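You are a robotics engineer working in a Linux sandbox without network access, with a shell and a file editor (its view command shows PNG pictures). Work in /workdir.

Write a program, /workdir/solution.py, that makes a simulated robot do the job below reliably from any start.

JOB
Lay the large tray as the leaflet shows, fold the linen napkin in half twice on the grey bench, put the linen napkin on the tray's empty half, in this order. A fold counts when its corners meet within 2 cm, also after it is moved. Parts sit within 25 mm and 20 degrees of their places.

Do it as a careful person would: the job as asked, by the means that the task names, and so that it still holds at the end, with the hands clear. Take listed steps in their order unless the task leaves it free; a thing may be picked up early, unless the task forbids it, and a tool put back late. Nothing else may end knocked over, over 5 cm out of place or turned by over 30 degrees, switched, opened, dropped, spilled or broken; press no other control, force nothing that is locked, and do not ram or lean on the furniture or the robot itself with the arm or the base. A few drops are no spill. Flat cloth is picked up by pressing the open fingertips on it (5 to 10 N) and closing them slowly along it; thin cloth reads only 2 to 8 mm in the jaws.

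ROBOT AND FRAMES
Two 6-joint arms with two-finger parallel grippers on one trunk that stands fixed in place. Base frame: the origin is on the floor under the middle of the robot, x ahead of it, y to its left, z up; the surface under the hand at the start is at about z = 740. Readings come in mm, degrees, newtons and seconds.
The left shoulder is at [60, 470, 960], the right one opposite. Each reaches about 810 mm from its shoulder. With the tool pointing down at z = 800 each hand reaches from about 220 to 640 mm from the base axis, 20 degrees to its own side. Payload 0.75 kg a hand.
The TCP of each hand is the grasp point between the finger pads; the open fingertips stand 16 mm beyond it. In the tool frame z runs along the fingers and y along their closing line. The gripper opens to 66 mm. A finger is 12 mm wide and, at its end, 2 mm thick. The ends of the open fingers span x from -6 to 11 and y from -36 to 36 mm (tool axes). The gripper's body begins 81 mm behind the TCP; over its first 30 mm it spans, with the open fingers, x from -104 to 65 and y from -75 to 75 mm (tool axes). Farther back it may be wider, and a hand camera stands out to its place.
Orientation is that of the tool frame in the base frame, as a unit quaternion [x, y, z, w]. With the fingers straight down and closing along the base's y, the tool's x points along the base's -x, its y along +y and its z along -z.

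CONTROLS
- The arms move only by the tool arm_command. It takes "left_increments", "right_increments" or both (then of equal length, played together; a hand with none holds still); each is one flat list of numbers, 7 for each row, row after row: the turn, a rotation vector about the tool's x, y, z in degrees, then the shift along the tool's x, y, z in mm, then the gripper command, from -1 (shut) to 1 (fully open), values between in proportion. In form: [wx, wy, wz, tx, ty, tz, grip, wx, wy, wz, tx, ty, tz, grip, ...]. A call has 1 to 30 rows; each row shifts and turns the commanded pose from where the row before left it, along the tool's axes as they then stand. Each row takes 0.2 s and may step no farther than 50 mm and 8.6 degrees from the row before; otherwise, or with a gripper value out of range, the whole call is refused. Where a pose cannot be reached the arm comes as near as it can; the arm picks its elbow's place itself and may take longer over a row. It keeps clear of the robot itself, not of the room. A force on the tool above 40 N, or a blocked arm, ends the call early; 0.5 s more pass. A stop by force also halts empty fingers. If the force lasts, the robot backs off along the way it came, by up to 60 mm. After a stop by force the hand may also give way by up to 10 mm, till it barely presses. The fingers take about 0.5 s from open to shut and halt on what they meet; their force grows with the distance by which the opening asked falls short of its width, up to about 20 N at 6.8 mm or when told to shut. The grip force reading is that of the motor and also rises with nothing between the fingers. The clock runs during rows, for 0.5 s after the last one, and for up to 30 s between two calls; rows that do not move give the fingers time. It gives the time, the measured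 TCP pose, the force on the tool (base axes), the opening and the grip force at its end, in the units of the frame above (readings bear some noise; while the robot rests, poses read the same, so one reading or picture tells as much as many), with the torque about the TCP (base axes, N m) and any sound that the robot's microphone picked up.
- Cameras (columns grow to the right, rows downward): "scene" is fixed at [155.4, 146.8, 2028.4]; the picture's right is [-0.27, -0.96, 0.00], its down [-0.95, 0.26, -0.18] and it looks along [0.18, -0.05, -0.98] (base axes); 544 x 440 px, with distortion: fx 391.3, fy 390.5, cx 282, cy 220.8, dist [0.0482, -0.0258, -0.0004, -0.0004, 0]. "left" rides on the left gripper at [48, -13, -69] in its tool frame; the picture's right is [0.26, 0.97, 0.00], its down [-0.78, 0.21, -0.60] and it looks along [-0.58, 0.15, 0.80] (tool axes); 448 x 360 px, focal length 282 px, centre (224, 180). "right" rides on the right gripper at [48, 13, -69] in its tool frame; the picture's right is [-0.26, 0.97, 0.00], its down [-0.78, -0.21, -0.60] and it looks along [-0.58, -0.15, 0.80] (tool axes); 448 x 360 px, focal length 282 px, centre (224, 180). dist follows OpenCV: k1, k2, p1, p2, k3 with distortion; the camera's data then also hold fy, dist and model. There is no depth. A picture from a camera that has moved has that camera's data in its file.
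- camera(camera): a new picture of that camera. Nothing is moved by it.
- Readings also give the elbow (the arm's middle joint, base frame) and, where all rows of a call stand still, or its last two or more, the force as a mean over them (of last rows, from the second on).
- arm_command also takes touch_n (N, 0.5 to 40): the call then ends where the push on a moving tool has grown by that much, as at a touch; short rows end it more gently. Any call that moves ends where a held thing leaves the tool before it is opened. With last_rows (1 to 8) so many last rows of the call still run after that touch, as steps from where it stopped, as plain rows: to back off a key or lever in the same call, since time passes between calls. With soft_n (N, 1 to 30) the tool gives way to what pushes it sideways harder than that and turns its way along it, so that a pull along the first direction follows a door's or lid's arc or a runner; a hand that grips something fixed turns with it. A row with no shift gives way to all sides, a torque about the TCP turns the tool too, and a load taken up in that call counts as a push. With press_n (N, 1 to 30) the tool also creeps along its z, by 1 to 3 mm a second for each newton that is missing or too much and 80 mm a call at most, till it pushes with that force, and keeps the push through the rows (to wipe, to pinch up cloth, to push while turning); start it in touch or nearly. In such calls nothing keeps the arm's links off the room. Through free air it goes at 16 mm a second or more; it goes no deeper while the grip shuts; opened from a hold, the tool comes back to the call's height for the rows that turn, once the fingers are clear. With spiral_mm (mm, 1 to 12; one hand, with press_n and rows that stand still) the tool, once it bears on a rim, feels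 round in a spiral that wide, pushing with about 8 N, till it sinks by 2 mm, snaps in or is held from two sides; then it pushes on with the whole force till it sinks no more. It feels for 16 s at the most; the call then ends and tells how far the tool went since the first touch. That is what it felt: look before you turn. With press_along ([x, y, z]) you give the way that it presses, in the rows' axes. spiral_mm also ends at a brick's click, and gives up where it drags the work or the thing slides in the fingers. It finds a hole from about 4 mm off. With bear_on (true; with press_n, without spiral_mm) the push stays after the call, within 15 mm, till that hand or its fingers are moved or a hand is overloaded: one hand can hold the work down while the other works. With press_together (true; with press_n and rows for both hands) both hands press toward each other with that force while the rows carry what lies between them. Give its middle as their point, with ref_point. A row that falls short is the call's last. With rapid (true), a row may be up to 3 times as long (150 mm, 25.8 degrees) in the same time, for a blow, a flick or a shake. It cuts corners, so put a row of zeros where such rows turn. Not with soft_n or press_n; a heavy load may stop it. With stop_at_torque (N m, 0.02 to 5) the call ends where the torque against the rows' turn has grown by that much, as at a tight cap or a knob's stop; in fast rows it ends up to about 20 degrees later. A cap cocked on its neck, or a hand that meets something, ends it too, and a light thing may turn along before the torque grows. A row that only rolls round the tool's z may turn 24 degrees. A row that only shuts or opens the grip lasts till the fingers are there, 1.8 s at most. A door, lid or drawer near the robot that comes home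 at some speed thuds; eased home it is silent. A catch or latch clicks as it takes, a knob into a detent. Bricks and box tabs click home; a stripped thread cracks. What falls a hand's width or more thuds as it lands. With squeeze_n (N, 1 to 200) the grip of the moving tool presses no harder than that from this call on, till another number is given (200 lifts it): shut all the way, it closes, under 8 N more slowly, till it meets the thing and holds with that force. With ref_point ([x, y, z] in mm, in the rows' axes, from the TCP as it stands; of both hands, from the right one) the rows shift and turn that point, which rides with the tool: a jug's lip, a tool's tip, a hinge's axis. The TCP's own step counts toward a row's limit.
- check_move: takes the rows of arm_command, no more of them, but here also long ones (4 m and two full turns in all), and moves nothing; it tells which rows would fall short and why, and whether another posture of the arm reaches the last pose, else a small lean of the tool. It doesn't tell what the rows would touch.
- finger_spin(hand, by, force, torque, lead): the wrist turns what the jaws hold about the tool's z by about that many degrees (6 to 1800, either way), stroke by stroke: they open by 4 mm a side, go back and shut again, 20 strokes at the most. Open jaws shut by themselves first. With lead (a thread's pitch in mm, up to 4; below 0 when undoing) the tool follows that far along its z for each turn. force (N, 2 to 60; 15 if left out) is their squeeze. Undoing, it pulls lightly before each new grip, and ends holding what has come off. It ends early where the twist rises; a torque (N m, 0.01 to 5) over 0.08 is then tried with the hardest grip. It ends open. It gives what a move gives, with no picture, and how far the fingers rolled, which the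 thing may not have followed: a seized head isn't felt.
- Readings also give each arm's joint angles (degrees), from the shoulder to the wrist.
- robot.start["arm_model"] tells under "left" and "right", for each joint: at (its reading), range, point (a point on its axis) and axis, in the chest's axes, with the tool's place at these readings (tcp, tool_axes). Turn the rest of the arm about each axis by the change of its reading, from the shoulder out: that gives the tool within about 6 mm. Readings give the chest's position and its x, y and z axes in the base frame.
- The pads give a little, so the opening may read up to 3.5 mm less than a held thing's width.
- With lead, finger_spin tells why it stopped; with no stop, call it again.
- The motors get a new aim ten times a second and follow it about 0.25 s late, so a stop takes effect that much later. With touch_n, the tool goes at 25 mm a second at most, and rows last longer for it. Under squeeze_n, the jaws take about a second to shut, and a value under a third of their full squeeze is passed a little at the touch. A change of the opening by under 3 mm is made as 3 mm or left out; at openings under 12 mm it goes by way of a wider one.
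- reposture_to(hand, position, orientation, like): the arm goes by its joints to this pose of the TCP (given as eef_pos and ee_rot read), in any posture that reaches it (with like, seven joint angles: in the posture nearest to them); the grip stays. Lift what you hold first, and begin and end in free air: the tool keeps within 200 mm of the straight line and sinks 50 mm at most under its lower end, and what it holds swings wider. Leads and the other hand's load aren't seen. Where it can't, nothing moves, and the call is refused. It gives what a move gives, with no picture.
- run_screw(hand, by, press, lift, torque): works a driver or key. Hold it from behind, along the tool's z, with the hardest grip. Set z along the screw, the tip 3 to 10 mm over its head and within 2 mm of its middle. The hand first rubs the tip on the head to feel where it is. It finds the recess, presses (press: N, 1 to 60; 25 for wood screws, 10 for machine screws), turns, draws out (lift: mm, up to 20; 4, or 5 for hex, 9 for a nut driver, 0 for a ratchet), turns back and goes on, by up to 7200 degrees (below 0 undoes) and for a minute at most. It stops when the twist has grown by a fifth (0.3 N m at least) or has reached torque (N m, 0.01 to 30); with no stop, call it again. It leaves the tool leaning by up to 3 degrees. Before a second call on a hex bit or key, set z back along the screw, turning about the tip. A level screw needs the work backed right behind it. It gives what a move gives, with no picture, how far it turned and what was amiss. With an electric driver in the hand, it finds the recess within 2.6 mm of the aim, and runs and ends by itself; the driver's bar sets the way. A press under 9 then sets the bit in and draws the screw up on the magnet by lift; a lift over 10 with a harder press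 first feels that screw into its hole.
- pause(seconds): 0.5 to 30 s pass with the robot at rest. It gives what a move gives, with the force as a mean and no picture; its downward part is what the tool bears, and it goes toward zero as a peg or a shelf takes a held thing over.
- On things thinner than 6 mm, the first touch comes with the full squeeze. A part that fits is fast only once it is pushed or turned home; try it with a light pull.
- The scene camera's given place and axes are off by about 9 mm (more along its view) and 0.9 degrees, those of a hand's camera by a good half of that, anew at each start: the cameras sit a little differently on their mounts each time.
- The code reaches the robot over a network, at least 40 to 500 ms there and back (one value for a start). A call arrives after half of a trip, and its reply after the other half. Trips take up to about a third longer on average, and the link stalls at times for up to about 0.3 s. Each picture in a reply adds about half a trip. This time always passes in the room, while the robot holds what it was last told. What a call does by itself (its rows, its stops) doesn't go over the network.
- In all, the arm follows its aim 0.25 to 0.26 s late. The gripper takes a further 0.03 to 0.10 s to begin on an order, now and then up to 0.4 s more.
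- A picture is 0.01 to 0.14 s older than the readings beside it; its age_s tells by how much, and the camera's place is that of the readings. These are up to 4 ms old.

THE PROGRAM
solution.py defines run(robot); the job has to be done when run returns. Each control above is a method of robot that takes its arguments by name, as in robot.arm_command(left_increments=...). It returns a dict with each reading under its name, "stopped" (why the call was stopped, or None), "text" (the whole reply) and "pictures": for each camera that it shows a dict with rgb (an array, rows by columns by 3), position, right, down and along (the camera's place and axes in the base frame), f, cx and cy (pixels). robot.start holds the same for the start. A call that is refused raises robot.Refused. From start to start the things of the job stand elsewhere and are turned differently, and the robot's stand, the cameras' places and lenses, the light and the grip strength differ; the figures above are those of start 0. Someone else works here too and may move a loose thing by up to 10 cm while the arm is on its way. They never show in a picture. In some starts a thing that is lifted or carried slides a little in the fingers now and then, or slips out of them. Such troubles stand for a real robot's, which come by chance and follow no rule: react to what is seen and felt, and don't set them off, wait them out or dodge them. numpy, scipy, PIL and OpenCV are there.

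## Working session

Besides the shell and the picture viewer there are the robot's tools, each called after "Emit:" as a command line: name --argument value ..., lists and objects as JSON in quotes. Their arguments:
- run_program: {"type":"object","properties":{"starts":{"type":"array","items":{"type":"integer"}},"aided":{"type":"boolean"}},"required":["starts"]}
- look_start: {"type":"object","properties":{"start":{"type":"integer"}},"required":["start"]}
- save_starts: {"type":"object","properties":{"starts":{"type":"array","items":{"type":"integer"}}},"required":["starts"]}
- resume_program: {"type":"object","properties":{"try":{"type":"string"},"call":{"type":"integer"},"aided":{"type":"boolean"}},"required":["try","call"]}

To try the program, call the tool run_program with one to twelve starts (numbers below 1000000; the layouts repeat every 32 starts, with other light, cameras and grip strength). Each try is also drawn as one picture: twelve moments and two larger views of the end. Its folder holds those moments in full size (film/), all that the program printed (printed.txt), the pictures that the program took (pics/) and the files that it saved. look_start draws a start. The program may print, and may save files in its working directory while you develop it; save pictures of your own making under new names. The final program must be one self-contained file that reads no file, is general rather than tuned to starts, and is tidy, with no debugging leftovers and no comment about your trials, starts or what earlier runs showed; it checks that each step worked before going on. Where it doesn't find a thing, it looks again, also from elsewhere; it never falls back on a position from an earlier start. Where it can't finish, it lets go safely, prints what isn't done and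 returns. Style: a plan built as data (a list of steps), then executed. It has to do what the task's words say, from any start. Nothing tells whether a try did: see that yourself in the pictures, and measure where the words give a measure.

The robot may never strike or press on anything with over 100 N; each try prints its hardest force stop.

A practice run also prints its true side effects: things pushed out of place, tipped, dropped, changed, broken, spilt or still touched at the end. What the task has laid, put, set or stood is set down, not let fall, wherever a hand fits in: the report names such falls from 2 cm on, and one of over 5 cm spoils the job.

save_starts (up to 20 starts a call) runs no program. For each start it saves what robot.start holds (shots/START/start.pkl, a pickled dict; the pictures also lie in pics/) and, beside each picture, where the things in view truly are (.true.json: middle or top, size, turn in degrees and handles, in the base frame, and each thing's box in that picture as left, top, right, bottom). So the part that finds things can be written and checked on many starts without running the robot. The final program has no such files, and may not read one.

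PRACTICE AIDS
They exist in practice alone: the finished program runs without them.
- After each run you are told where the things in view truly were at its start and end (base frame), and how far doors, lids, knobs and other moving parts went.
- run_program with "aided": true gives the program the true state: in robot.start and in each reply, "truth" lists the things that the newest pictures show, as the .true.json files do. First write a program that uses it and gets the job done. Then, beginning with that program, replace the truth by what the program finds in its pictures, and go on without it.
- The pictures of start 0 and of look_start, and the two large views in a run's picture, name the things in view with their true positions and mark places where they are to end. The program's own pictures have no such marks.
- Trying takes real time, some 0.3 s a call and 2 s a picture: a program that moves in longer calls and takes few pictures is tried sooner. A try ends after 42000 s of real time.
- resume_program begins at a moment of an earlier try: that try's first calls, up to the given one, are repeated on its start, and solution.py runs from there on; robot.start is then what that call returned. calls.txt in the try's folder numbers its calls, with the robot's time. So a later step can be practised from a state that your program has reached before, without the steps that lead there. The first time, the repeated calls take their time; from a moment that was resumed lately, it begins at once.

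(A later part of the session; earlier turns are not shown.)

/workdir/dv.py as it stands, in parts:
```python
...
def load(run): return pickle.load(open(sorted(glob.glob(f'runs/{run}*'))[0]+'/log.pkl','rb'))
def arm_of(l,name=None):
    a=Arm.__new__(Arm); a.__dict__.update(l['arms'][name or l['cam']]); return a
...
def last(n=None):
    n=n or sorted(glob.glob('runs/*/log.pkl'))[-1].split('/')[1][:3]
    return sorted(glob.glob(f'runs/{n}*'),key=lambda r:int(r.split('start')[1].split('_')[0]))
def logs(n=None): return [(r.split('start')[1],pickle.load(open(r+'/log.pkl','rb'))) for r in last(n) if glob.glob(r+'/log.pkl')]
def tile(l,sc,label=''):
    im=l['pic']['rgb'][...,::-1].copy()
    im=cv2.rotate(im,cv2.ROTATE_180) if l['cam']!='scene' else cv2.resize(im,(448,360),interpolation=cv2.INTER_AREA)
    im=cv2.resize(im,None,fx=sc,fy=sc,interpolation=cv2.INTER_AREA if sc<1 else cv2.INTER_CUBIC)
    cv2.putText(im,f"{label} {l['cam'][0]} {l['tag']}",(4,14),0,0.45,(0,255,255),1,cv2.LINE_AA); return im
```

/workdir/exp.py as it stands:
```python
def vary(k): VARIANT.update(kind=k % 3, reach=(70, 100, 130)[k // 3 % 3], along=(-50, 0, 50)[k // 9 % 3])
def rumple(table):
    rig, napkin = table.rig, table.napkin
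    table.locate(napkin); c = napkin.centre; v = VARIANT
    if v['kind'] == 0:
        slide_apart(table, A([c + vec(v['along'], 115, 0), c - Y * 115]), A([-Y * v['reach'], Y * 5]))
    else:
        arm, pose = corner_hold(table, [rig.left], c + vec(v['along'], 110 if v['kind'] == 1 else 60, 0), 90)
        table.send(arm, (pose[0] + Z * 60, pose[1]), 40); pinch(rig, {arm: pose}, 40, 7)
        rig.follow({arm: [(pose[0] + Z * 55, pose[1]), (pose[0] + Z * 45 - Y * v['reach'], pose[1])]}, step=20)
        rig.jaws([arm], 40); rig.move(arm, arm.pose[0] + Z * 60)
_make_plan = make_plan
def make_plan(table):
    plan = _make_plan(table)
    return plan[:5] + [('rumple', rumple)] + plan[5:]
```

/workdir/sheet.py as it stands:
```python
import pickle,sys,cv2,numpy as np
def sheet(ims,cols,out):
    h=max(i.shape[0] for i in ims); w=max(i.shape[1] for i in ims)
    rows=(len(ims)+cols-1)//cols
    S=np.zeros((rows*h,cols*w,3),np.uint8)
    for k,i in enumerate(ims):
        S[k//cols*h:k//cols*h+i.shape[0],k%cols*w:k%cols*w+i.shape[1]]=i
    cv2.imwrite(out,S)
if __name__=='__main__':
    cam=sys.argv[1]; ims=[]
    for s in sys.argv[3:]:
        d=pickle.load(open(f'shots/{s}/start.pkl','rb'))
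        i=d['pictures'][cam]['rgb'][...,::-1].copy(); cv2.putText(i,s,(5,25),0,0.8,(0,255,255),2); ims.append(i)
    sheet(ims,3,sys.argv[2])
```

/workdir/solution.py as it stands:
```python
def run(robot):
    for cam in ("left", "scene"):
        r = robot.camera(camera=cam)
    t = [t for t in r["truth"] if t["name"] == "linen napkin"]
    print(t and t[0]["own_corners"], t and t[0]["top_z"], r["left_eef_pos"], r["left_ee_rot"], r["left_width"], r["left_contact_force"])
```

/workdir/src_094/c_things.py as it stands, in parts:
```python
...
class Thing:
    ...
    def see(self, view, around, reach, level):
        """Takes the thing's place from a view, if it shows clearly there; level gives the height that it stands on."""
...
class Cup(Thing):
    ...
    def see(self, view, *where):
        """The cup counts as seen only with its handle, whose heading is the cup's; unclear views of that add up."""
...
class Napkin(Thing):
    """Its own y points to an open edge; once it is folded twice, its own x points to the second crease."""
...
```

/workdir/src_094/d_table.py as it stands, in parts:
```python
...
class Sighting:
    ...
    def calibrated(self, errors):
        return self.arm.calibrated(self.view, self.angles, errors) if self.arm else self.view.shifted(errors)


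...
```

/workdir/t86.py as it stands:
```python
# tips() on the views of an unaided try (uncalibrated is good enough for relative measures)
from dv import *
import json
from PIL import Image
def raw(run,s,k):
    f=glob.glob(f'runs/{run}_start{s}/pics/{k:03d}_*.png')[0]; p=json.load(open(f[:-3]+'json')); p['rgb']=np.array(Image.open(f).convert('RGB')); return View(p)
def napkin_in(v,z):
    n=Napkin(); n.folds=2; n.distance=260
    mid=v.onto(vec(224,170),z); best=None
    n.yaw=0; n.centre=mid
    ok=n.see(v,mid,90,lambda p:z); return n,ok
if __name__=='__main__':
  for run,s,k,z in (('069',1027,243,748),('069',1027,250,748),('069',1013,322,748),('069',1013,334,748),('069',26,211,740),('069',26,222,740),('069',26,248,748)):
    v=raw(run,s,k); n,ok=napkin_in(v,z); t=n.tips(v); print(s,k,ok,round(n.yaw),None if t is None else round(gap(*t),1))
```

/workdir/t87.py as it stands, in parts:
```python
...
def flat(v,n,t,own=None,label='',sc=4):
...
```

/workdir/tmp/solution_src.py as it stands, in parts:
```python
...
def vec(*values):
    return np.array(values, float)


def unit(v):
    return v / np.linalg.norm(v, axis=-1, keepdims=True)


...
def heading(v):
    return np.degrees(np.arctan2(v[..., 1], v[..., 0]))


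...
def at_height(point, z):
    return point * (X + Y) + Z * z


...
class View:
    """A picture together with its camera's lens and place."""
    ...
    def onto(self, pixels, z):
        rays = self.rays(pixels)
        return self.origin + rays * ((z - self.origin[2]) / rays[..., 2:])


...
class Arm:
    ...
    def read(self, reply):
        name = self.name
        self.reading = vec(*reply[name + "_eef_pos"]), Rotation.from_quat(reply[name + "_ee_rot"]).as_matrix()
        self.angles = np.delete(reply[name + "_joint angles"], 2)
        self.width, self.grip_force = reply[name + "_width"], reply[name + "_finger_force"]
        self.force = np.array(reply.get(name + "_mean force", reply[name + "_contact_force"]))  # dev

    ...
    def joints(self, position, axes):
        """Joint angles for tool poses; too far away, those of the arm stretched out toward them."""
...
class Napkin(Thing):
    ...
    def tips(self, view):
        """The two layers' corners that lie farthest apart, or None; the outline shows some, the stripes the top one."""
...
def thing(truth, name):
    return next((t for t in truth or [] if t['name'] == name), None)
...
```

```bash
cd /workdir && cat > t98.py <<'E'
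from dv import *
import re
rows=[]
for run in '053 064 068 070 078 080 081 084'.split():
    for r in last(run):
        try: L=pickle.load(open(r+'/log.pkl','rb'))
        except: continue
        N=open(r+'/notes.txt').read().split('\n'); s=r.split('start')[1]
        T=[i for i,l in enumerate(L) if l['tag']=='tips']
        if not T: continue
        it=T[0]; P=[i for i in range(it) if L[i]['tag']=='pinch']; H=[i for i in range(it) if L[i]['tag']=='hang']; La=[i for i in range(it) if L[i]['tag']=='laid']
        def own(i):
            t=thing(L[i]['truth'],'linen napkin'); return t and (A(t['own_corners']),A(t['centre']))
        c,m=own(it); o=unit(at_height(c.mean(0)-m,0)); a=np.cross(Z,o); d=c-c.mean(0)
        e1,e2=unit(o+a),unit(o-a)
        p2=[i for i in P if i>La[0]]
        pin=[l for l in N[:next(k for k,l in enumerate(N) if l.startswith(f'pic {it} '))] if l.startswith('REL pinch')]
        rows.append(dict(s=s,run=run,spread=pdist(c).max(),lat=d@a,out=d@o,u=d@e1,v=d@e2,npinch=len(p2),pin=pin,L={k:{x:L[i][x] for x in('truth','arms')} for k,i in dict(before=p2[0]-1,pinch=p2[-1],hang=H[-1],laid=La[-1],tips=it).items()},plan=[l for l in N if l.startswith('plan fold')][-1]))
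pickle.dump(rows,open('tmp/f2.pkl','wb'))
R=[r for r in rows if r['spread']<50]
fan=A([(r['lat'][1]+r['lat'][2]-r['lat'][0]-r['lat'][3])/2 for r in R]); out=A([(r['out'][1]+r['out'][2]-r['out'][0]-r['out'][3])/2 for r in R])
print(len(R),'fan',fan.mean(),fan.std(),'out',out.mean(),out.std())
print(np.sort(fan).round().astype(int).tolist())
for k in 'uv':
    x=A([r[k] for r in R]); print(k,x.mean(0),x.std(0)); print(np.corrcoef(x.T).round(2).tolist())
for r,f,o in sorted(zip(R,fan,out),key=lambda z:-z[0]['spread'])[:34]: print(r['s'],round(r['spread']),'fan',round(f),'out',round(o),'u',r['u'].round().astype(int),'v',r['v'].round().astype(int),r['npinch'],[p.split(' w ')[1].split()[0] for p in r['pin'][2:]])
E
python3 t98.py
```

```text
90 fan -1.30293033331618 8.551890480495043 out 2.5498392577479154 3.0471800012855934
[-27, -21, -18, -18, -17, -16, -16, -13, -12, -11, -11, -11, -11, -10, -9, -9, -8, -8, -8, -8, -8, -7, -6, -5, -5, -5, -5, -5, -5, -5, -4, -3, -3, -3, -3, -2, -2, -2, -2, -2, -1, -1, -1, -1, -1, -1, 0, 0, 0, 1, 1, 1, 1, 1, 1, 1, 1, 2, 2, 2, 2, 2, 2, 3, 4, 4, 4, 4, 4, 5, 5, 6, 6, 6, 6, 6, 6, 6, 6, 7, 7, 8, 9, 9, 10, 11, 12, 15, 21, 23]
u [-1.3  0.3  0.6  0.4] [4.7 4.2 4.8 4.5]
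[[1.0, -0.49, -0.59, 0.03], [-0.49, 1.0, 0.08, -0.51], [-0.59, 0.08, 1.0, -0.52], [0.03, -0.51, -0.52, 1.0]]
v [ 1.4 -0.7  3.5 -4.1] [5.1 4.6 4.5 5.4]
[[1.0, -0.12, -0.64, -0.3], [-0.12, 1.0, -0.07, -0.68], [-0.64, -0.07, 1.0, -0.17], [-0.3, -0.68, -0.17, 1.0]]
1307 39 fan -27 out -4 u [  6 -11 -11  16] v [  3   8   8 -20] 2 ['1.9', '2.2']
1295 37 fan 1 out 1 u [-6  9 -7  4] v [  0 -16  17   0] 3 ['2.0', '1.8', '6.8', '2.0']
498 34 fan -21 out 4 u [12 -9 -3  0] v [-17   8  10   0] 2 ['1.9', '5.3']
327 34 fan 23 out 6 u [-12  13   7  -9] v [12 -5 -6 -1] 3 ['1.8', '2.0', '2.2']
1204 31 fan -11 out 0 u [-2 -1 -8 10] v [ 10   4   3 -18] 2 ['5.3', '2.0']
1202 29 fan -11 out 5 u [-3 -4 -1  8] v [  7   7   4 -18] 2 ['1.9', '2.2']
1229 27 fan 21 out 2 u [-10   9   7  -6] v [  8 -11  -2   6] 3 ['1.8', '2.1', '2.1']
1234 26 fan -18 out 6 u [ 3 -3 -6  5] v [ -7   4  14 -10] 2 ['1.9', '4.1']
333 26 fan 1 out -1 u [ 1  9 -9 -2] v [  0 -10   9   2] 2 ['1.9', '2.1']
1201 26 fan -18 out -2 u [ 7 -5 -9  8] v [ -2   1  10 -10] 2 ['2.1', '2.3']
594 26 fan -7 out 6 u [-6  3 -4  7] v [  6   2   8 -15] 2 ['2.0', '2.0']
426 25 fan -17 out 1 u [13 -4 -8 -2] v [-5  6  7 -8] 3 ['2.0', '2.1', '2.1']
1305 25 fan -2 out -1 u [-8 -2 -1 11] v [ 8 -2  3 -9] 2 ['2.0', '2.2']
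1228 25 fan -3 out 1 u [  5  10 -11  -3] v [-3 -5  8  1] 2 ['1.9', '2.2']
1222 24 fan -13 out 0 u [  6   4 -13   3] v [  1   2   7 -10] 2 ['5.5', '2.0']
26 24 fan -16 out 1 u [ 2 -7 -3  9] v [-5  1 11 -8] 3 ['1.8', '2.2', '2.0']
419 22 fan 12 out 1 u [-9  4  5  0] v [12 -3 -5 -5] 2 ['2.0', '2.5']
334 22 fan -8 out 7 u [-4  0 -1  5] v [  5   6   5 -15] 2 ['1.9', '2.2']
1216 22 fan -16 out 2 u [ 6 -4 -5  3] v [ -3   6   7 -10] 3 ['1.9', '2.0', '2.0']
501 22 fan -5 out 6 u [-8 -2  2  7] v [  5   2   6 -12] 2 ['1.9', '2.3']
421 22 fan 15 out 2 u [ -2   4   8 -10] v [ 0 -8 -1  9] 2 ['1.9', '2.2']
1208 22 fan -11 out 5 u [-2 -3 -2  6] v [  2   3   7 -13] 2 ['2.0', '2.2']
1212 21 fan 10 out 1 u [-7  2  6 -1] v [12 -2 -5 -5] 3 ['1.6', '2.0', '2.4']
1010 21 fan -8 out 2 u [ 0 -8  3  5] v [ 2  8 -1 -9] 2 ['2.0', '2.4']
429 21 fan -2 out 2 u [-1  9 -8  0] v [ 2 -5  8 -5] 2 ['1.9', '2.0']
1106 20 fan -5 out -1 u [-3 -5  1  7] v [  7   1   2 -10] 3 ['1.8', '2.2', '2.1']
320 19 fan -8 out 4 u [ 1  0 -2  2] v [  4   6   2 -13] 2 ['5.5', '2.1']
417 19 fan -12 out 7 u [ 2  1 -4  1] v [-7  2 12 -7] 2 ['2.0', '2.0']
1284 19 fan 1 out 1 u [-3  1  1  1] v [ 7  0  1 -8] 3 ['1.8', '2.5', '2.2']
326 18 fan -10 out -9 u [10 -6 -8  4] v [ 1  5 -4 -2] 2 ['2.0', '2.0']
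1218 18 fan 9 out 5 u [-10   3   6   0] v [ 5 -7  5 -2] 2 ['2.0', '2.0']
1300 17 fan -11 out 7 u [ 1 -7  4  1] v [-5  8  5 -7] 2 ['2.0', '2.0']
1232 17 fan -9 out 7 u [-2  1 -2  3] v [-5  0 11 -6] 2 ['2.0', '2.5']
1210 17 fan -8 out -1 u [-2 -4 -2  8] v [-1 -5 10 -4] 2 ['5.5', '6.2']
```

```bash
cd /workdir && python3 - <<'E'
import glob
for run in ('066','069','094','095'):
    out=[]
    for r in sorted(glob.glob(f'runs/{run}_start*')):
        C=[l.split() for l in open(r+'/calls.txt')]
        g=[];n=0;t0=0
        for c in C:
            if c[3]=='camera': g.append(n); n=0
            else: n+=1
        # gaps of many calls from the end
        big=[x for x in g if x>=8][-9:]
        out.append(r.split('start')[1]+' '+str(big))
    print(run); print('\n'.join(out[-12:] if run>'07' else []))
E
grep -n "snap(" src/*.py | cut -c1-150
```

```text
066

069

094
2000 [13, 12, 11, 10, 11, 16, 15, 11, 16]
2001 [13, 12, 13, 13, 11, 16, 17, 11]
2002 [13, 12, 12, 11, 11, 26, 17, 10, 16]
2003 [11, 13, 10, 13, 10, 17, 16, 12]
2004 [11, 13, 12, 12, 10, 16, 15, 10]
2005 [12, 12, 13, 10, 10, 16, 15, 11]
2006 [13, 10, 12, 11, 10, 16, 15, 11, 16]
2007 [13, 12, 11, 12, 10, 15, 15, 19, 11]
2008 [11, 11, 11, 15, 25, 19, 16, 10, 16]
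2009 [13, 12, 11, 11, 10, 16, 15, 16, 10]
2010 [12, 11, 11, 11, 15, 25, 16, 16, 13]
2011 [11, 13, 15, 11, 10, 17, 15, 11]
095
2012 [13, 13, 11, 11, 17, 16, 16, 11]
2013 [12, 12, 11, 12, 11, 15, 15, 16, 10]
2014 [12, 12, 11, 10, 10, 15, 25, 10, 16]
2015 [10, 10, 19, 27, 16, 17, 16, 17, 11]
2016 [11, 13, 10, 17, 17, 17, 17, 18, 12]
2017 [13, 12, 11, 11, 10, 16, 15, 16, 11]
2018 [13, 12, 13, 10, 10, 15, 15, 10, 16]
2019 [12, 11, 10, 10, 15, 15, 16, 10, 22]
2020 [14, 11, 11, 10, 16, 25, 11]
2021 [13, 12, 11, 12, 10, 16, 16, 16, 10]
2022 [13, 11, 12, 11, 19, 15, 11]
2023 [11, 13, 13, 10, 10, 16, 17, 11]
src/e_dishes.py:76:        snap(rig, "shut", arm.name); show(rig, "shut", arm)  # dev
src/e_dishes.py:82:        snap(rig, "over", arm.name); show(rig, "over", arm)  # dev
src/e_dishes.py:90:        snap(rig, "down", arm.name); show(rig, "down", arm)  # dev
src/f_cloth.py:80:    note_pinch(rig, poses, before); snap(rig, "pinch", *[arm.name for arm in poses]); cloth(rig, "pinch")  # dev
src/f_cloth.py:264:        snap(rig, "hang", "left", "right")  # dev
src/f_cloth.py:271:        note("REL laid", *[a.width for a in rig.arms], rig.reply["stopped"]); snap(rig, "laid", "right"); cloth(rig, "laid")  # dev
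src/f_cloth.py:359:        note("REL drawn", arm.width, stopped); snap(rig, "drawn", arm.name); cloth(rig, "drawn")  # dev
src/f_cloth.py:393:    snap(rig, "slide", arm.name); before = {arm: arm.pose}  # dev
src/f_cloth.py:395:    note_pinch(rig, {arm: pose}, before); snap(rig, "slid", arm.name)  # dev
src/f_cloth.py:397:    snap(rig, "lifted", arm.name); note("RESULT lifted", true_spread(rig))  # dev
src/f_zdev.py:16:def snap(rig, tag, *cams):
src/g_plan.py:132:    snap(table.rig, "final", "scene")  # dev
```

```bash
cd /workdir && cat mk.sh && cat > expcal.py <<'E'
_plan = make_plan
def make_plan(table): return _plan(table)[:2]
def let_go_safely(table): pass
E
./mk.sh expcal.py
```

```text
#!/bin/bash
# mk.sh [exp.py]  -> solution.py with logging;  mk.sh final -> tidy file
cd /workdir
if [ "$1" = final ]; then cat $(ls src/*.py | grep -v zdev) | grep -v '# dev$' > solution.py
else cat src/*.py ${1:-/dev/null} > solution.py; fi
python3 -c "import ast;ast.parse(open('solution.py').read())"
```

Emit:
run_program --starts '[2002,2015,2016,2017,2019]' --aided true

```text
start 2002: the program ran to its end; ended at 75 s after 34 calls; force stops 0; side effects: none; picture: runs/099_start2002/film.png
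truly, at the start (base frame, mm): green saucer middle [442.0, 325.0, 751.0], turned 33.0 degrees; green cup middle [641.0, 392.0, 771.0], turned -73.0 degrees; sugar sachet middle [687.0, -157.0, 781.0], turned -75.0 degrees; linen napkin middle [531.0, 58.0, 740.0], its own corners [[379.0, 185.0, 740.0], [404.0, -94.0, 740.0], [683.0, -69.0, 740.0], [658.0, 210.0, 740.0]], 100% lying open; grey bench top [660.0, -50.0, 740.0], turned -90.0 degrees; tray's empty half top [490.0, -232.0, 748.0], turned -90.0 degrees; brass finial middle [450.0, -1040.0, 775.0], turned -90.0 degrees; brass finial middle [500.0, -1040.0, 775.0], turned -90.0 degrees; dark post middle [450.0, -1090.0, 830.0], turned -90.0 degrees; dark post middle [500.0, -1090.0, 830.0], turned -90.0 degrees; drip needle middle [599.0, -1092.0, 805.0], turned -90.0 degrees; post board middle [520.0, -1090.0, 757.0], turned -90.0 degrees
truly, at the end (base frame, mm): green saucer middle [442.0, 325.0, 751.0], turned 33.0 degrees; green cup middle [641.0, 392.0, 771.0], turned -73.0 degrees; sugar sachet middle [687.0, -157.0, 781.0], turned -75.0 degrees; linen napkin middle [531.0, 58.0, 740.0], its own corners [[379.0, 185.0, 740.0], [404.0, -94.0, 740.0], [683.0, -69.0, 740.0], [658.0, 210.0, 740.0]], 100% lying open; grey bench top [660.0, -50.0, 740.0], turned -90.0 degrees; tray's empty half top [490.0, -232.0, 748.0], turned -90.0 degrees; large wooden tray middle [490.0, -315.0, 748.0], turned -90.0 degrees; sugar holder middle [687.0, -157.0, 752.0], turned -75.0 degrees

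start 2015: the program ran to its end; ended at 84 s after 38 calls; force stops 0; side effects: none; picture: runs/099_start2015/film.png
truly, at the start (base frame, mm): green saucer middle [371.0, 301.0, 751.0], turned 179.0 degrees; green cup middle [647.0, 220.0, 771.0], turned -91.0 degrees; sugar sachet middle [625.0, -353.0, 781.0], turned -64.0 degrees; linen napkin middle [490.0, -47.0, 740.0], its own corners [[343.0, 85.0, 740.0], [358.0, -194.0, 740.0], [637.0, -179.0, 740.0], [622.0, 100.0, 740.0]], 100% lying open; grey bench top [610.0, -150.0, 740.0], turned -90.0 degrees; tray's empty half top [440.0, -332.0, 748.0], turned -90.0 degrees; large wooden tray middle [440.0, -415.0, 748.0], turned -90.0 degrees; sugar holder middle [625.0, -353.0, 752.0], turned -64.0 degrees; leaflet middle [821.0, -405.0, 873.0], turned -78.0 degrees
truly, at the end (base frame, mm): green saucer middle [371.0, 301.0, 751.0], turned 179.0 degrees; green cup middle [647.0, 220.0, 771.0], turned -91.0 degrees; sugar sachet middle [625.0, -353.0, 781.0], turned -64.0 degrees; linen napkin middle [490.0, -47.0, 740.0], its own corners [[343.0, 85.0, 740.0], [358.0, -194.0, 740.0], [637.0, -179.0, 740.0], [622.0, 100.0, 740.0]], 100% lying open; grey bench top [610.0, -150.0, 740.0], turned -90.0 degrees; tray's empty half top [440.0, -332.0, 748.0], turned -90.0 degrees; large wooden tray middle [440.0, -415.0, 748.0], turned -90.0 degrees; sugar holder middle [625.0, -353.0, 752.0], turned -64.0 degrees

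start 2016: the program ran to its end; ended at 85 s after 38 calls; force stops 0; side effects: none; picture: runs/099_start2016/film.png
truly, at the start (base frame, mm): green saucer middle [326.0, 265.0, 751.0], turned -85.0 degrees; green cup middle [639.0, 252.0, 771.0], turned 117.0 degrees; sugar sachet middle [567.0, -303.0, 781.0], turned -78.0 degrees; linen napkin middle [400.0, -50.0, 740.0], its own corners [[255.0, 85.0, 740.0], [265.0, -195.0, 740.0], [545.0, -185.0, 740.0], [535.0, 95.0, 740.0]], 100% lying open; grey bench top [560.0, -150.0, 740.0], turned -90.0 degrees; tray's empty half top [390.0, -332.0, 748.0], turned -90.0 degrees; large wooden tray middle [390.0, -415.0, 748.0], turned -90.0 degrees; sugar holder middle [567.0, -303.0, 752.0], turned -78.0 degrees
truly, at the end (base frame, mm): green saucer middle [326.0, 265.0, 751.0], turned -85.0 degrees; green cup middle [639.0, 252.0, 771.0], turned 117.0 degrees; sugar sachet middle [567.0, -303.0, 781.0], turned -78.0 degrees; linen napkin middle [400.0, -50.0, 740.0], its own corners [[255.0, 85.0, 740.0], [265.0, -195.0, 740.0], [545.0, -185.0, 740.0], [535.0, 95.0, 740.0]], 100% lying open; grey bench top [560.0, -150.0, 740.0], turned -90.0 degrees; tray's empty half top [390.0, -332.0, 748.0], turned -90.0 degrees; large wooden tray middle [390.0, -415.0, 748.0], turned -90.0 degrees; sugar holder middle [567.0, -303.0, 752.0], turned -78.0 degrees

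start 2017: the program ran to its end; ended at 74 s after 34 calls; force stops 0; side effects: none; picture: runs/099_start2017/film.png
truly, at the start (base frame, mm): green saucer middle [337.0, 254.0, 751.0], turned -117.0 degrees; green cup middle [594.0, 213.0, 771.0], turned 32.0 degrees; sugar sachet middle [635.0, -357.0, 781.0], turned -95.0 degrees; linen napkin middle [450.0, -50.0, 740.0], its own corners [[305.0, 85.0, 740.0], [315.0, -195.0, 740.0], [595.0, -185.0, 740.0], [585.0, 95.0, 740.0]], 100% lying open; grey bench top [610.0, -150.0, 740.0], turned -90.0 degrees; tray's empty half top [440.0, -332.0, 748.0], turned -90.0 degrees; large wooden tray middle [440.0, -415.0, 748.0], turned -90.0 degrees; sugar holder middle [635.0, -357.0, 752.0], turned -95.0 degrees; leaflet middle [806.0, -377.0, 873.0], turned -96.0 degrees
truly, at the end (base frame, mm): green saucer middle [337.0, 254.0, 751.0], turned -117.0 degrees; green cup middle [594.0, 213.0, 771.0], turned 32.0 degrees; sugar sachet middle [635.0, -357.0, 781.0], turned -95.0 degrees; linen napkin middle [450.0, -50.0, 740.0], its own corners [[305.0, 85.0, 740.0], [315.0, -195.0, 740.0], [595.0, -185.0, 740.0], [585.0, 95.0, 740.0]], 100% lying open; grey bench top [610.0, -150.0, 740.0], turned -90.0 degrees; tray's empty half top [440.0, -332.0, 748.0], turned -90.0 degrees; large wooden tray middle [440.0, -415.0, 748.0], turned -90.0 degrees; sugar holder middle [635.0, -357.0, 752.0], turned -95.0 degrees

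start 2019: the program ran to its end; ended at 81 s after 34 calls; force stops 0; side effects: none; picture: runs/099_start2019/film.png
truly, at the start (base frame, mm): green saucer middle [417.0, 437.0, 751.0], turned 99.0 degrees; green cup middle [656.0, 191.0, 771.0], turned 133.0 degrees; sugar sachet middle [572.0, -59.0, 781.0], turned -113.0 degrees; linen napkin middle [343.0, 234.0, 740.0], its own corners [[204.0, 375.0, 740.0], [202.0, 95.0, 740.0], [482.0, 93.0, 740.0], [484.0, 373.0, 740.0]], 100% lying open; grey bench top [560.0, 100.0, 740.0], turned -90.0 degrees; tray's empty half top [390.0, -82.0, 748.0], turned -90.0 degrees; large wooden tray middle [390.0, -165.0, 748.0], turned -90.0 degrees; sugar holder middle [572.0, -59.0, 752.0], turned -113.0 degrees
truly, at the end (base frame, mm): green saucer middle [417.0, 437.0, 751.0], turned 99.0 degrees; green cup middle [656.0, 191.0, 771.0], turned 133.0 degrees; sugar sachet middle [572.0, -59.0, 781.0], turned -113.0 degrees; linen napkin middle [343.0, 234.0, 740.0], its own corners [[204.0, 375.0, 740.0], [202.0, 95.0, 740.0], [482.0, 93.0, 740.0], [484.0, 373.0, 740.0]], 100% lying open; grey bench top [560.0, 100.0, 740.0], turned -90.0 degrees; tray's empty half top [390.0, -82.0, 748.0], turned -90.0 degrees; large wooden tray middle [390.0, -165.0, 748.0], turned -90.0 degrees; sugar holder middle [572.0, -59.0, 752.0], turned -113.0 degrees
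```

```bash
cd /workdir && cat t88.py; cat > un.py <<'E'
from dv import *
import json
CAL={s:L[-1] for s,L in logs('099')}
RUN={'2002':'094'}
def upic(s,k):
    f=glob.glob(f"runs/{RUN.get(s,'095')}_start{s}/pics/{k:03d}_*.png")[0]; p=json.load(open(f[:-3]+'json')); p['rgb']=cv2.imread(f)[...,::-1]
    return p,f.split('_')[-1][:-4]
def uview(s,k):
    p,cam=upic(s,k); a=arm_of(CAL[s],cam); v=View(p)
    axes=v.axes@a.mount[1].T; q=a.joints(v.origin-axes@a.mount[0],axes)
    return a.calibrated(v,q,a.errors)
def unapkin(s,k,near,z,yaw=-10):
    n=Napkin(); n.folds=2; n.centre=vec(*near,z); n.yaw=yaw
    ok=n.see(uview(s,k),n.centre,50,lambda *a:z)
    return n,ok
E
sed -n 1,75p src/c_things.py; grep -n "def locate" -B32 -A32 src/d_table.py
```

```text
from t83 import *
from t87 import flat
import t86
def evaluate(tips,show=0,thr=6):
    out=[];ims=[]
    for d in D:
        n=napkin_of(d); v=view_of(d['l']); t=tips(n,v); true=pdist(d['own'][:,:2]).max(); seen=-1 if t is None else gap(*t); t3=pdist(d['own']).max()
        out.append((true,seen,t3))
        if show and ((t3>19.5 and seen<16) or (t3<16 and seen>20) or seen<0): ims.append(flat(v,n,t,d['own'],f"{d['run']}:{d['s']}:{d['i']} true {true:.0f}/{t3:.0f} seen {seen:.0f}",3))
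    o=A(out); ok=o[:,1]>=0; e=(o[:,1]-o[:,0])[ok]
    print('none',(~ok).sum(),'pct',np.percentile(e,[2,10,25,50,75,90,98]).round(1),'rms',np.sqrt(np.mean(np.clip(e,-12,12)**2)).round(2))
    for lim in (14,15,16,17,18): print(lim,'missed(>19.5)',int(((o[:,1]<lim)&(o[:,2]>19.5)&ok).sum()),'of',int((o[:,2]>19.5).sum()),' needless(<16)',int(((o[:,1]>=lim)&(o[:,2]<16)).sum()),'of',int((o[:,2]<16).sum()))
    if show: sheet(ims[:20],5,'tmp/a.png'); print(len(ims))
    return o
if __name__=='__main__':
    for k in (243,334):
        v=t86.raw('069',1027 if k==243 else 1013,k); print(k,'hidden near the middle',np.isnan(v.colours['light'][60:150,190:290]).mean().round(2))
    evaluate(Napkin.tips,1)


# The things: how they look, what room they take and where they can be held

def in_frame(poses, centre, yaw):
    """Takes poses from the own frame of a thing at this place into the base frame."""
    frame = spin(Z, yaw)
    return centre + (frame @ poses[0][..., None])[..., 0], frame @ poses[1]


def stages(*poses):
    """Joins the hover, near, hold and lifted poses of some holds, which are given by their fingertips."""
    tips, axes = (np.stack(np.broadcast_arrays(*part), 1) for part in zip(*poses))
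    return tips - axes[..., 2] * TIP, axes


class Thing:
    """Something on the bench: the middle of its foot and its heading, once it has been seen.

    A thing is searched for in steps of step mm and at the headings yaws. One that is carried also names the jaws'
    opening to take it, their parting to let go, their squeeze, the widths that they read with it, the radius that it
    needs on its way (girth) and how near to its place it has to sit (tolerance).
    """

    centre, yaw = None, 0.0
    rounding, hollow = 0.0, False  # its corners' radius, and whether fingers may reach into it
    symmetry, free_turn = 180, 0  # the turn after which it looks the same, and the turn that does not matter
    least, slop = 0.4, 2.5  # the score at which it counts as seen, and how far its edges may be off
    distance, pitches = 280, (0, -15, 15)  # from where a hand looks at it
    last_look = 0  # the stage of a hold from which the hand sees it for the last time
    dock, touch = 0, 24  # how far from the front it comes to its place, and the force that ends its way down
    pace = 22  # how far it is carried in each row

    def looks(self):
        return [self.edges()]

    def find(self, view, around, reach):
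        """Score, foot and heading of what looks most like the thing within reach of a point."""
        places, yaws = grid(around, reach, self.step, around[2]), np.array(self.yaws, float)
        fits = [fit(view, edges, places, yaws, self.step, self.slop) for edges in self.looks()]
        return max(fits, key=lambda found: found[0])

    def see(self, view, around, reach, level):
        """Takes the thing's place from a view, if it shows clearly there; level gives the height that it stands on."""
        score, centre, yaw = self.find(view, at_height(around, level(around)), reach)
        note("see", self.name, score, centre, yaw)  # dev
        if score < self.least:
            return False
        if level(centre) != centre[2]:
            _, centre, yaw = self.find(view, at_height(centre, level(centre)), 2 * self.step)
        self.centre = centre
        if len(self.yaws) > 1:
            self.yaw += wrap(yaw - self.yaw, self.symmetry)
        return True

    def still_there(self, view):
        score, centre, _ = self.find(view, self.centre, 115)
        note("hover", self.name, score, centre - self.centre if score else None)  # dev
        return score > 0.08 and gap(centre, self.centre) < 9

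    def sits(self, goal, yaw, leeway):
        askew = abs(wrap(self.yaw - yaw, self.symmetry))
        note("bring", self.name, self.centre, self.yaw, "goal", goal, "off", gap(self.centre, goal), askew)  # dev
        return gap(self.centre, goal) < self.tolerance + leeway and askew <= max(11 + leeway, self.free_turn)

    def blocks(self):
        return [Block(self.centre, self.yaw, self.size, self.centre[2] + self.height, self.rounding, self.hollow)]


class Leaflet(Thing):
    name, size, height, step, yaws, least = "leaflet", (195, 420), 265, 16, range(-24, 25, 4), 0.36
    distance, pitches, slop = 520, (25, 10, 35), 14

    def edges(self):
        """A white sheet that leans back and shows six pictures of the tray."""
73-            self.rig.move(arm, arm.pose[0] + Z * 40)
74-        raise Trouble(f"the {arm.name} hand met something on its way")
75-
76-    def look_at(self, point, distance, swing, pitch):
77-        """A view of the point from the hand that is to work there."""
78-        arm = self.rig.right if gap(point, self.rig.right.shoulder) < 700 or point[1] < 0 else self.rig.left
79-        self.send(arm, viewpoint(arm, point, self.blocks(), distance, swing, pitch))
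80-        return self.rig.look(arm)
81-
82-    def overview(self):
83-        self.park(*self.rig.arms)
84-        return self.rig.look()
85-
86-    def see(self, thing, view, around, reach):
87-        return thing.see(view, around, reach, lambda point: self.level(thing, point))
88-
89-    def spots(self, thing, view, around, reach):
90-        """Whether the view shows where the thing is, if not yet all about it."""
91-        before = thing.centre
92-        self.see(thing, view, around, reach)
93-        return thing.centre is not before
94-
95-    def leads(self, thing, overview=None):
96-        """Looks all over the bench, in an overview and then from the hands; yields wherever the thing seems to be."""
97-        if self.spots(thing, overview or self.overview(), self.MIDDLE, self.REACH):
98-            yield thing.centre
99-        for x, y in ((420, 0), (420, -330), (640, -330), (640, 0), (640, 330), (420, 330)):
100-            point = vec(x, y, BENCH_Z)
101-            if self.spots(thing, self.look_at(point, 480, 0, thing.pitches[0]), point, 280):
102-                yield thing.centre
103-        raise Trouble(f"the {thing.name} cannot be made out anywhere")
104-
105:    def locate(self, thing):
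106-        """Takes a close look at a thing, from other sides too, and searches for it if it has gone; returns the view."""
107-        TAG[0] = "locate " + thing.name  # dev
108-        leads = self.leads(thing)
109-        while True:
110-            for swing, pitch in zip((0, 35, -35), thing.pitches):
111-                view = self.look_at(thing.centre + Z * thing.height / 2, thing.distance, swing, pitch)
112-                if self.see(thing, view, thing.centre, 130):
113-                    report(self, thing)  # dev
114-                    return view
115-            next(leads)
116-
117-
118-# Calibration and survey
119-
120-class Sighting:
121-    """The napkin's edges in an uncalibrated picture, with the joint angles at which a hand took it."""
122-
123-    def __init__(self, rig, arm, napkin):
124-        self.arm, self.angles = arm, arm and arm.angles
125-        self.view = rig.picture(arm.name if arm else "scene")
126-        places = grid(napkin.centre, 130, 20, BENCH_Z)
127-        score, centre, yaw = fit(self.view, napkin.edges(), places, np.arange(0, 90.0, 6), 24, 24)
128-        self.clear = score > 0.35
129-        if self.clear:
130-            points, outs = sides(napkin.outline(centre, napkin.yaw + wrap(yaw - napkin.yaw, 90)), 30)
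131-            self.trace = register(self.view, napkin.brightness(self.view), points, np.cross(Z, outs), 32)[1]
132-            self.clear = np.sort(self.trace.good.reshape(4, -1).sum(1))[1] > 5 and self.trace.good.sum() > 45
133-        note("sighting", score, centre, yaw, self.clear)  # dev
134-
135-    def differs_from(self, other):
136-        """Whether the napkin has moved between two sightings from the same place."""
137-        return self.clear and other.clear and np.median(gap(self.trace.pixels, other.trace.pixels)) > 1.5
```

```bash
cd /workdir && cat t87.py | head -20; cat > t99.py <<'E'
from un import *
from t87 import flat
CASES=[('2015',222,(435,0),741,[225,243,263,281,300]),('2016',217,None,741,[221,240,259,279]),('2017',227,None,741,[230,249]),('2017',273,(437,-331),749,[276]),('2019',210,None,741,[213,231]),('2019',253,(393,-68),749,[256,280]),('2002',250,(482,-230),749,[252,270])]
U=[]
ims=[]
for s,k,near,z,T in CASES:
    if near is None:
        v=uview(s,k); near=v.onto(A([224.,150]),z)[:2]
    n,ok=unapkin(s,k,near,z-1 if z==741 else z-1)
    for j,t in enumerate(T):
        v=uview(s,t); U.append((s,t,copy.deepcopy(n),v)); tips=n.tips(v)
        print(s,t,ok,n.yaw.round(),None if tips is None else (gap(*tips).round(),heading(tips[1]-tips[0]).round(),tips[:,:2].round().tolist()))
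        ims.append(flat(v,n,tips,np.zeros((0,3)),f'{s}:{t} {gap(*tips):.0f}',3))
        n.slides+=1; n.scatter=min(gap(*tips)+8,60)
pickle.dump([(s,t,n.__dict__,v.__dict__) for s,t,n,v in U],open('tmp/un.pkl','wb'))
sheet(ims,6,'tmp/a.png')
E
python3 t99.py 2>&1 | tail -22
```

```text
from t86 import *
def flat(v,n,t,own=None,label='',sc=4):
    R=spin(Z,n.yaw); u=np.arange(-30,70,1/sc); w=np.arange(30,-70,-1/sc); c=n.corners[1].copy()
    pts=c-Z+np.stack([*np.meshgrid(u,w),np.zeros((len(w),len(u)))],-1)@R.T
    im=np.nan_to_num(sample(v.rgb,v.project(pts)))[...,::-1]; im=(np.clip(im/np.percentile(im,99),0,1)**1.8*240).astype(np.uint8).copy()
    px=lambda p:(((p-c)@R)[...,:2]*[sc,-sc]+30*sc)
    if own is not None: dots(im,px(own),(0,0,255),1,3)
    if t is not None: dots(im,px(n.dbg),(255,0,0),1,.5); dots(im,px(t),(0,200,0),1,4)
    if hasattr(n,'dbg2'): dots(im,px(n.dbg2),(0,200,255),1,2)
    cv2.putText(im,label,(4,14),0,0.5,(0,255,255),1,cv2.LINE_AA); return im
if __name__=='__main__':
  ims=[]
  for run,s,k,z in (('069',1027,243,748),('069',1013,322,748),('069',1013,334,748),('069',26,211,740),('069',26,222,740),('069',26,248,748)):
    v=raw(run,s,k); n,ok=napkin_in(v,z); t=n.tips(v); ims.append(flat(v,n,t,None,f'{s}:{k} {None if t is None else round(gap(*t))}'))
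  sheet(ims,3,'tmp/a.png')
2015 225 True -14.0 (np.float64(23.0), np.float64(-13.0), [[392.0, 79.0], [414.0, 74.0]])
2015 243 True -14.0 (np.float64(37.0), np.float64(8.0), [[377.0, 69.0], [414.0, 74.0]])
2015 263 True -14.0 (np.float64(32.0), np.float64(-131.0), [[398.0, 79.0], [377.0, 54.0]])
2015 281 True -14.0 (np.float64(25.0), np.float64(-92.0), [[384.0, 81.0], [383.0, 56.0]])
2015 300 True -14.0 (np.float64(29.0), np.float64(-102.0), [[386.0, 88.0], [380.0, 60.0]])
2016 221 True 2.0 (np.float64(17.0), np.float64(-141.0), [[383.0, 65.0], [370.0, 54.0]])
2016 240 True 2.0 (np.float64(13.0), np.float64(61.0), [[369.0, 55.0], [375.0, 66.0]])
2016 259 True 2.0 (np.float64(21.0), np.float64(-136.0), [[382.0, 63.0], [367.0, 49.0]])
2016 279 True 2.0 (np.float64(10.0), np.float64(18.0), [[367.0, 58.0], [376.0, 61.0]])
2017 230 True 4.0 (np.float64(34.0), np.float64(43.0), [[360.0, 43.0], [385.0, 66.0]])
2017 249 True 4.0 (np.float64(4.0), np.float64(45.0), [[371.0, 59.0], [374.0, 62.0]])
2017 276 True -0.0 (np.float64(10.0), np.float64(57.0), [[379.0, -280.0], [385.0, -272.0]])
2019 213 True -14.0 (np.float64(40.0), np.float64(32.0), [[379.0, 174.0], [413.0, 195.0]])
2019 231 True -14.0 (np.float64(3.0), np.float64(9.0), [[403.0, 185.0], [406.0, 186.0]])
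2019 256 True -3.0 (np.float64(17.0), np.float64(-66.0), [[341.0, -9.0], [348.0, -25.0]])
2019 280 True -3.0 (np.float64(13.0), np.float64(72.0), [[336.0, -17.0], [340.0, -5.0]])
2002 252 True 3.0 (np.float64(17.0), np.float64(-141.0), [[441.0, -173.0], [428.0, -183.0]])
2002 270 True 3.0 (np.float64(16.0), np.float64(-79.0), [[430.0, -176.0], [433.0, -191.0]])
```

View /workdir/tmp/a.png

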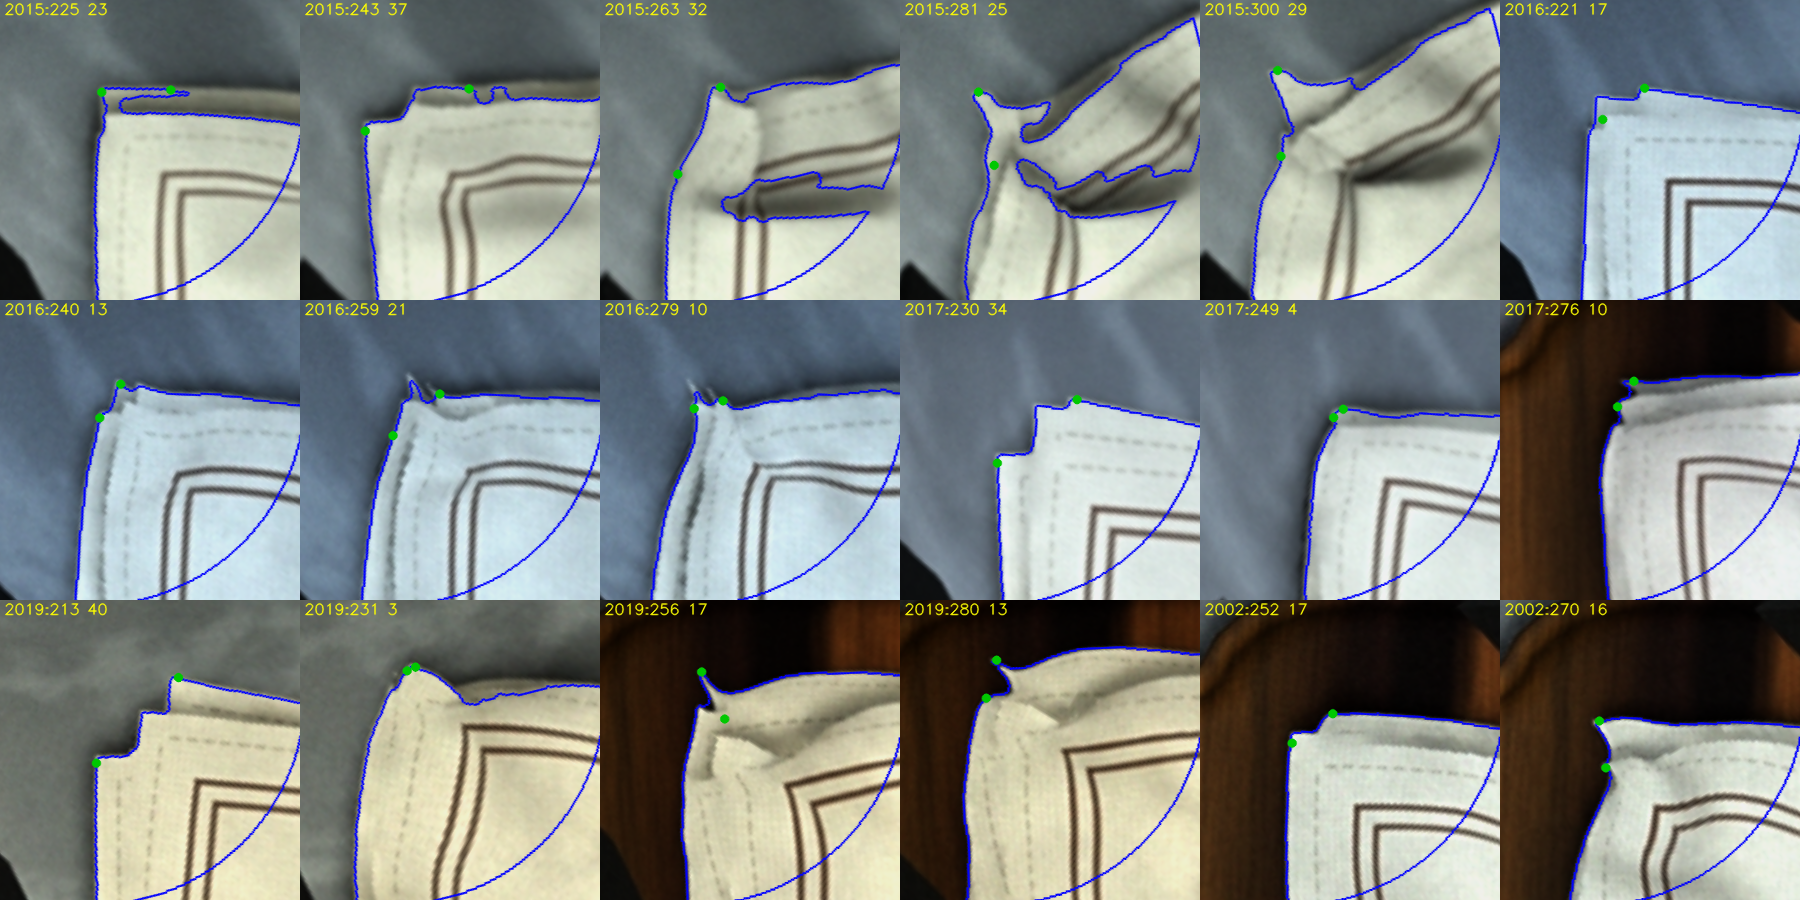

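```bash
cd /workdir; cat > t100.py <<'E'
from dv import *
ims=[]
for run,s in (('080','1212'),('078','1207'),('078','1200'),('081','1226'),('080','1220'),('078','1205')):
    L=pickle.load(open(f'runs/{run}_start{s}/log.pkl','rb'))
    k=[i for i,l in enumerate(L) if l['tag']=='drawn'][0]
    ip=max(i for i in range(k) if L[i]['tag']=='pinch')
    it=min(i for i in range(k,len(L)) if L[i]['tag']=='tips')
    ims.append([tile(L[i],0.66,s) for i in (ip-2,ip-1,ip,k)])
    for i in (ip-1,ip,k):
        t=thing(L[i]['truth'],'linen napkin'); print(s,L[i]['tag'],A(t['own_corners']).astype(int).tolist(),t['top_z'])
cv2.imwrite('tmp/a.png',np.hstack([np.vstack(c) for c in ims]))
E
python3 t100.py
```

```text
1212 hover napkin [[395, 82, 741], [388, 81, 743], [388, 83, 740], [392, 79, 741]] 761.0
1212 pinch [[386, 64, 762], [365, 51, 771], [370, 62, 764], [381, 60, 762]] 779.0
1212 drawn [[348, -365, 767], [334, -385, 773], [336, -375, 773], [343, -374, 767]] 782.0
1207 hover napkin [[372, 62, 740], [369, 59, 740], [371, 59, 740], [369, 53, 741]] 760.0
1207 pinch [[375, 59, 740], [359, 41, 762], [371, 53, 761], [372, 49, 758]] 768.0
1207 drawn [[351, -205, 763], [334, -222, 768], [344, -215, 764], [348, -213, 760]] 775.0
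1200 hover napkin [[371, 82, 740], [365, 70, 742], [360, 82, 741], [366, 82, 741]] 763.0
1200 pinch [[376, 83, 745], [360, 62, 747], [360, 79, 748], [368, 81, 746]] 770.0
1200 drawn [[338, -162, 754], [322, -182, 755], [321, -166, 758], [331, -164, 754]] 773.0
1226 hover napkin [[375, 59, 740], [371, 54, 747], [368, 61, 741], [374, 59, 740]] 756.0
1226 pinch [[372, 46, 740], [358, 30, 751], [359, 44, 742], [370, 46, 740]] 769.0
1226 drawn [[328, -271, 748], [317, -283, 758], [316, -274, 748], [326, -272, 748]] 767.0
1220 hover napkin [[381, 47, 741], [376, 46, 741], [374, 54, 740], [374, 51, 741]] 760.0
1220 pinch [[383, 43, 741], [379, 42, 741], [378, 50, 740], [376, 45, 740]] 761.0
1220 drawn [[381, -319, 749], [376, -318, 749], [375, -310, 748], [374, -317, 749]] 767.0
1205 hover napkin [[428, 49, 749], [430, 49, 750], [428, 56, 749], [428, 47, 749]] 761.0
1205 pinch [[439, 47, 752], [433, 46, 754], [435, 55, 753], [438, 45, 752]] 770.0
1205 drawn [[440, -212, 758], [440, -216, 759], [437, -209, 759], [439, -216, 757]] 770.0
```

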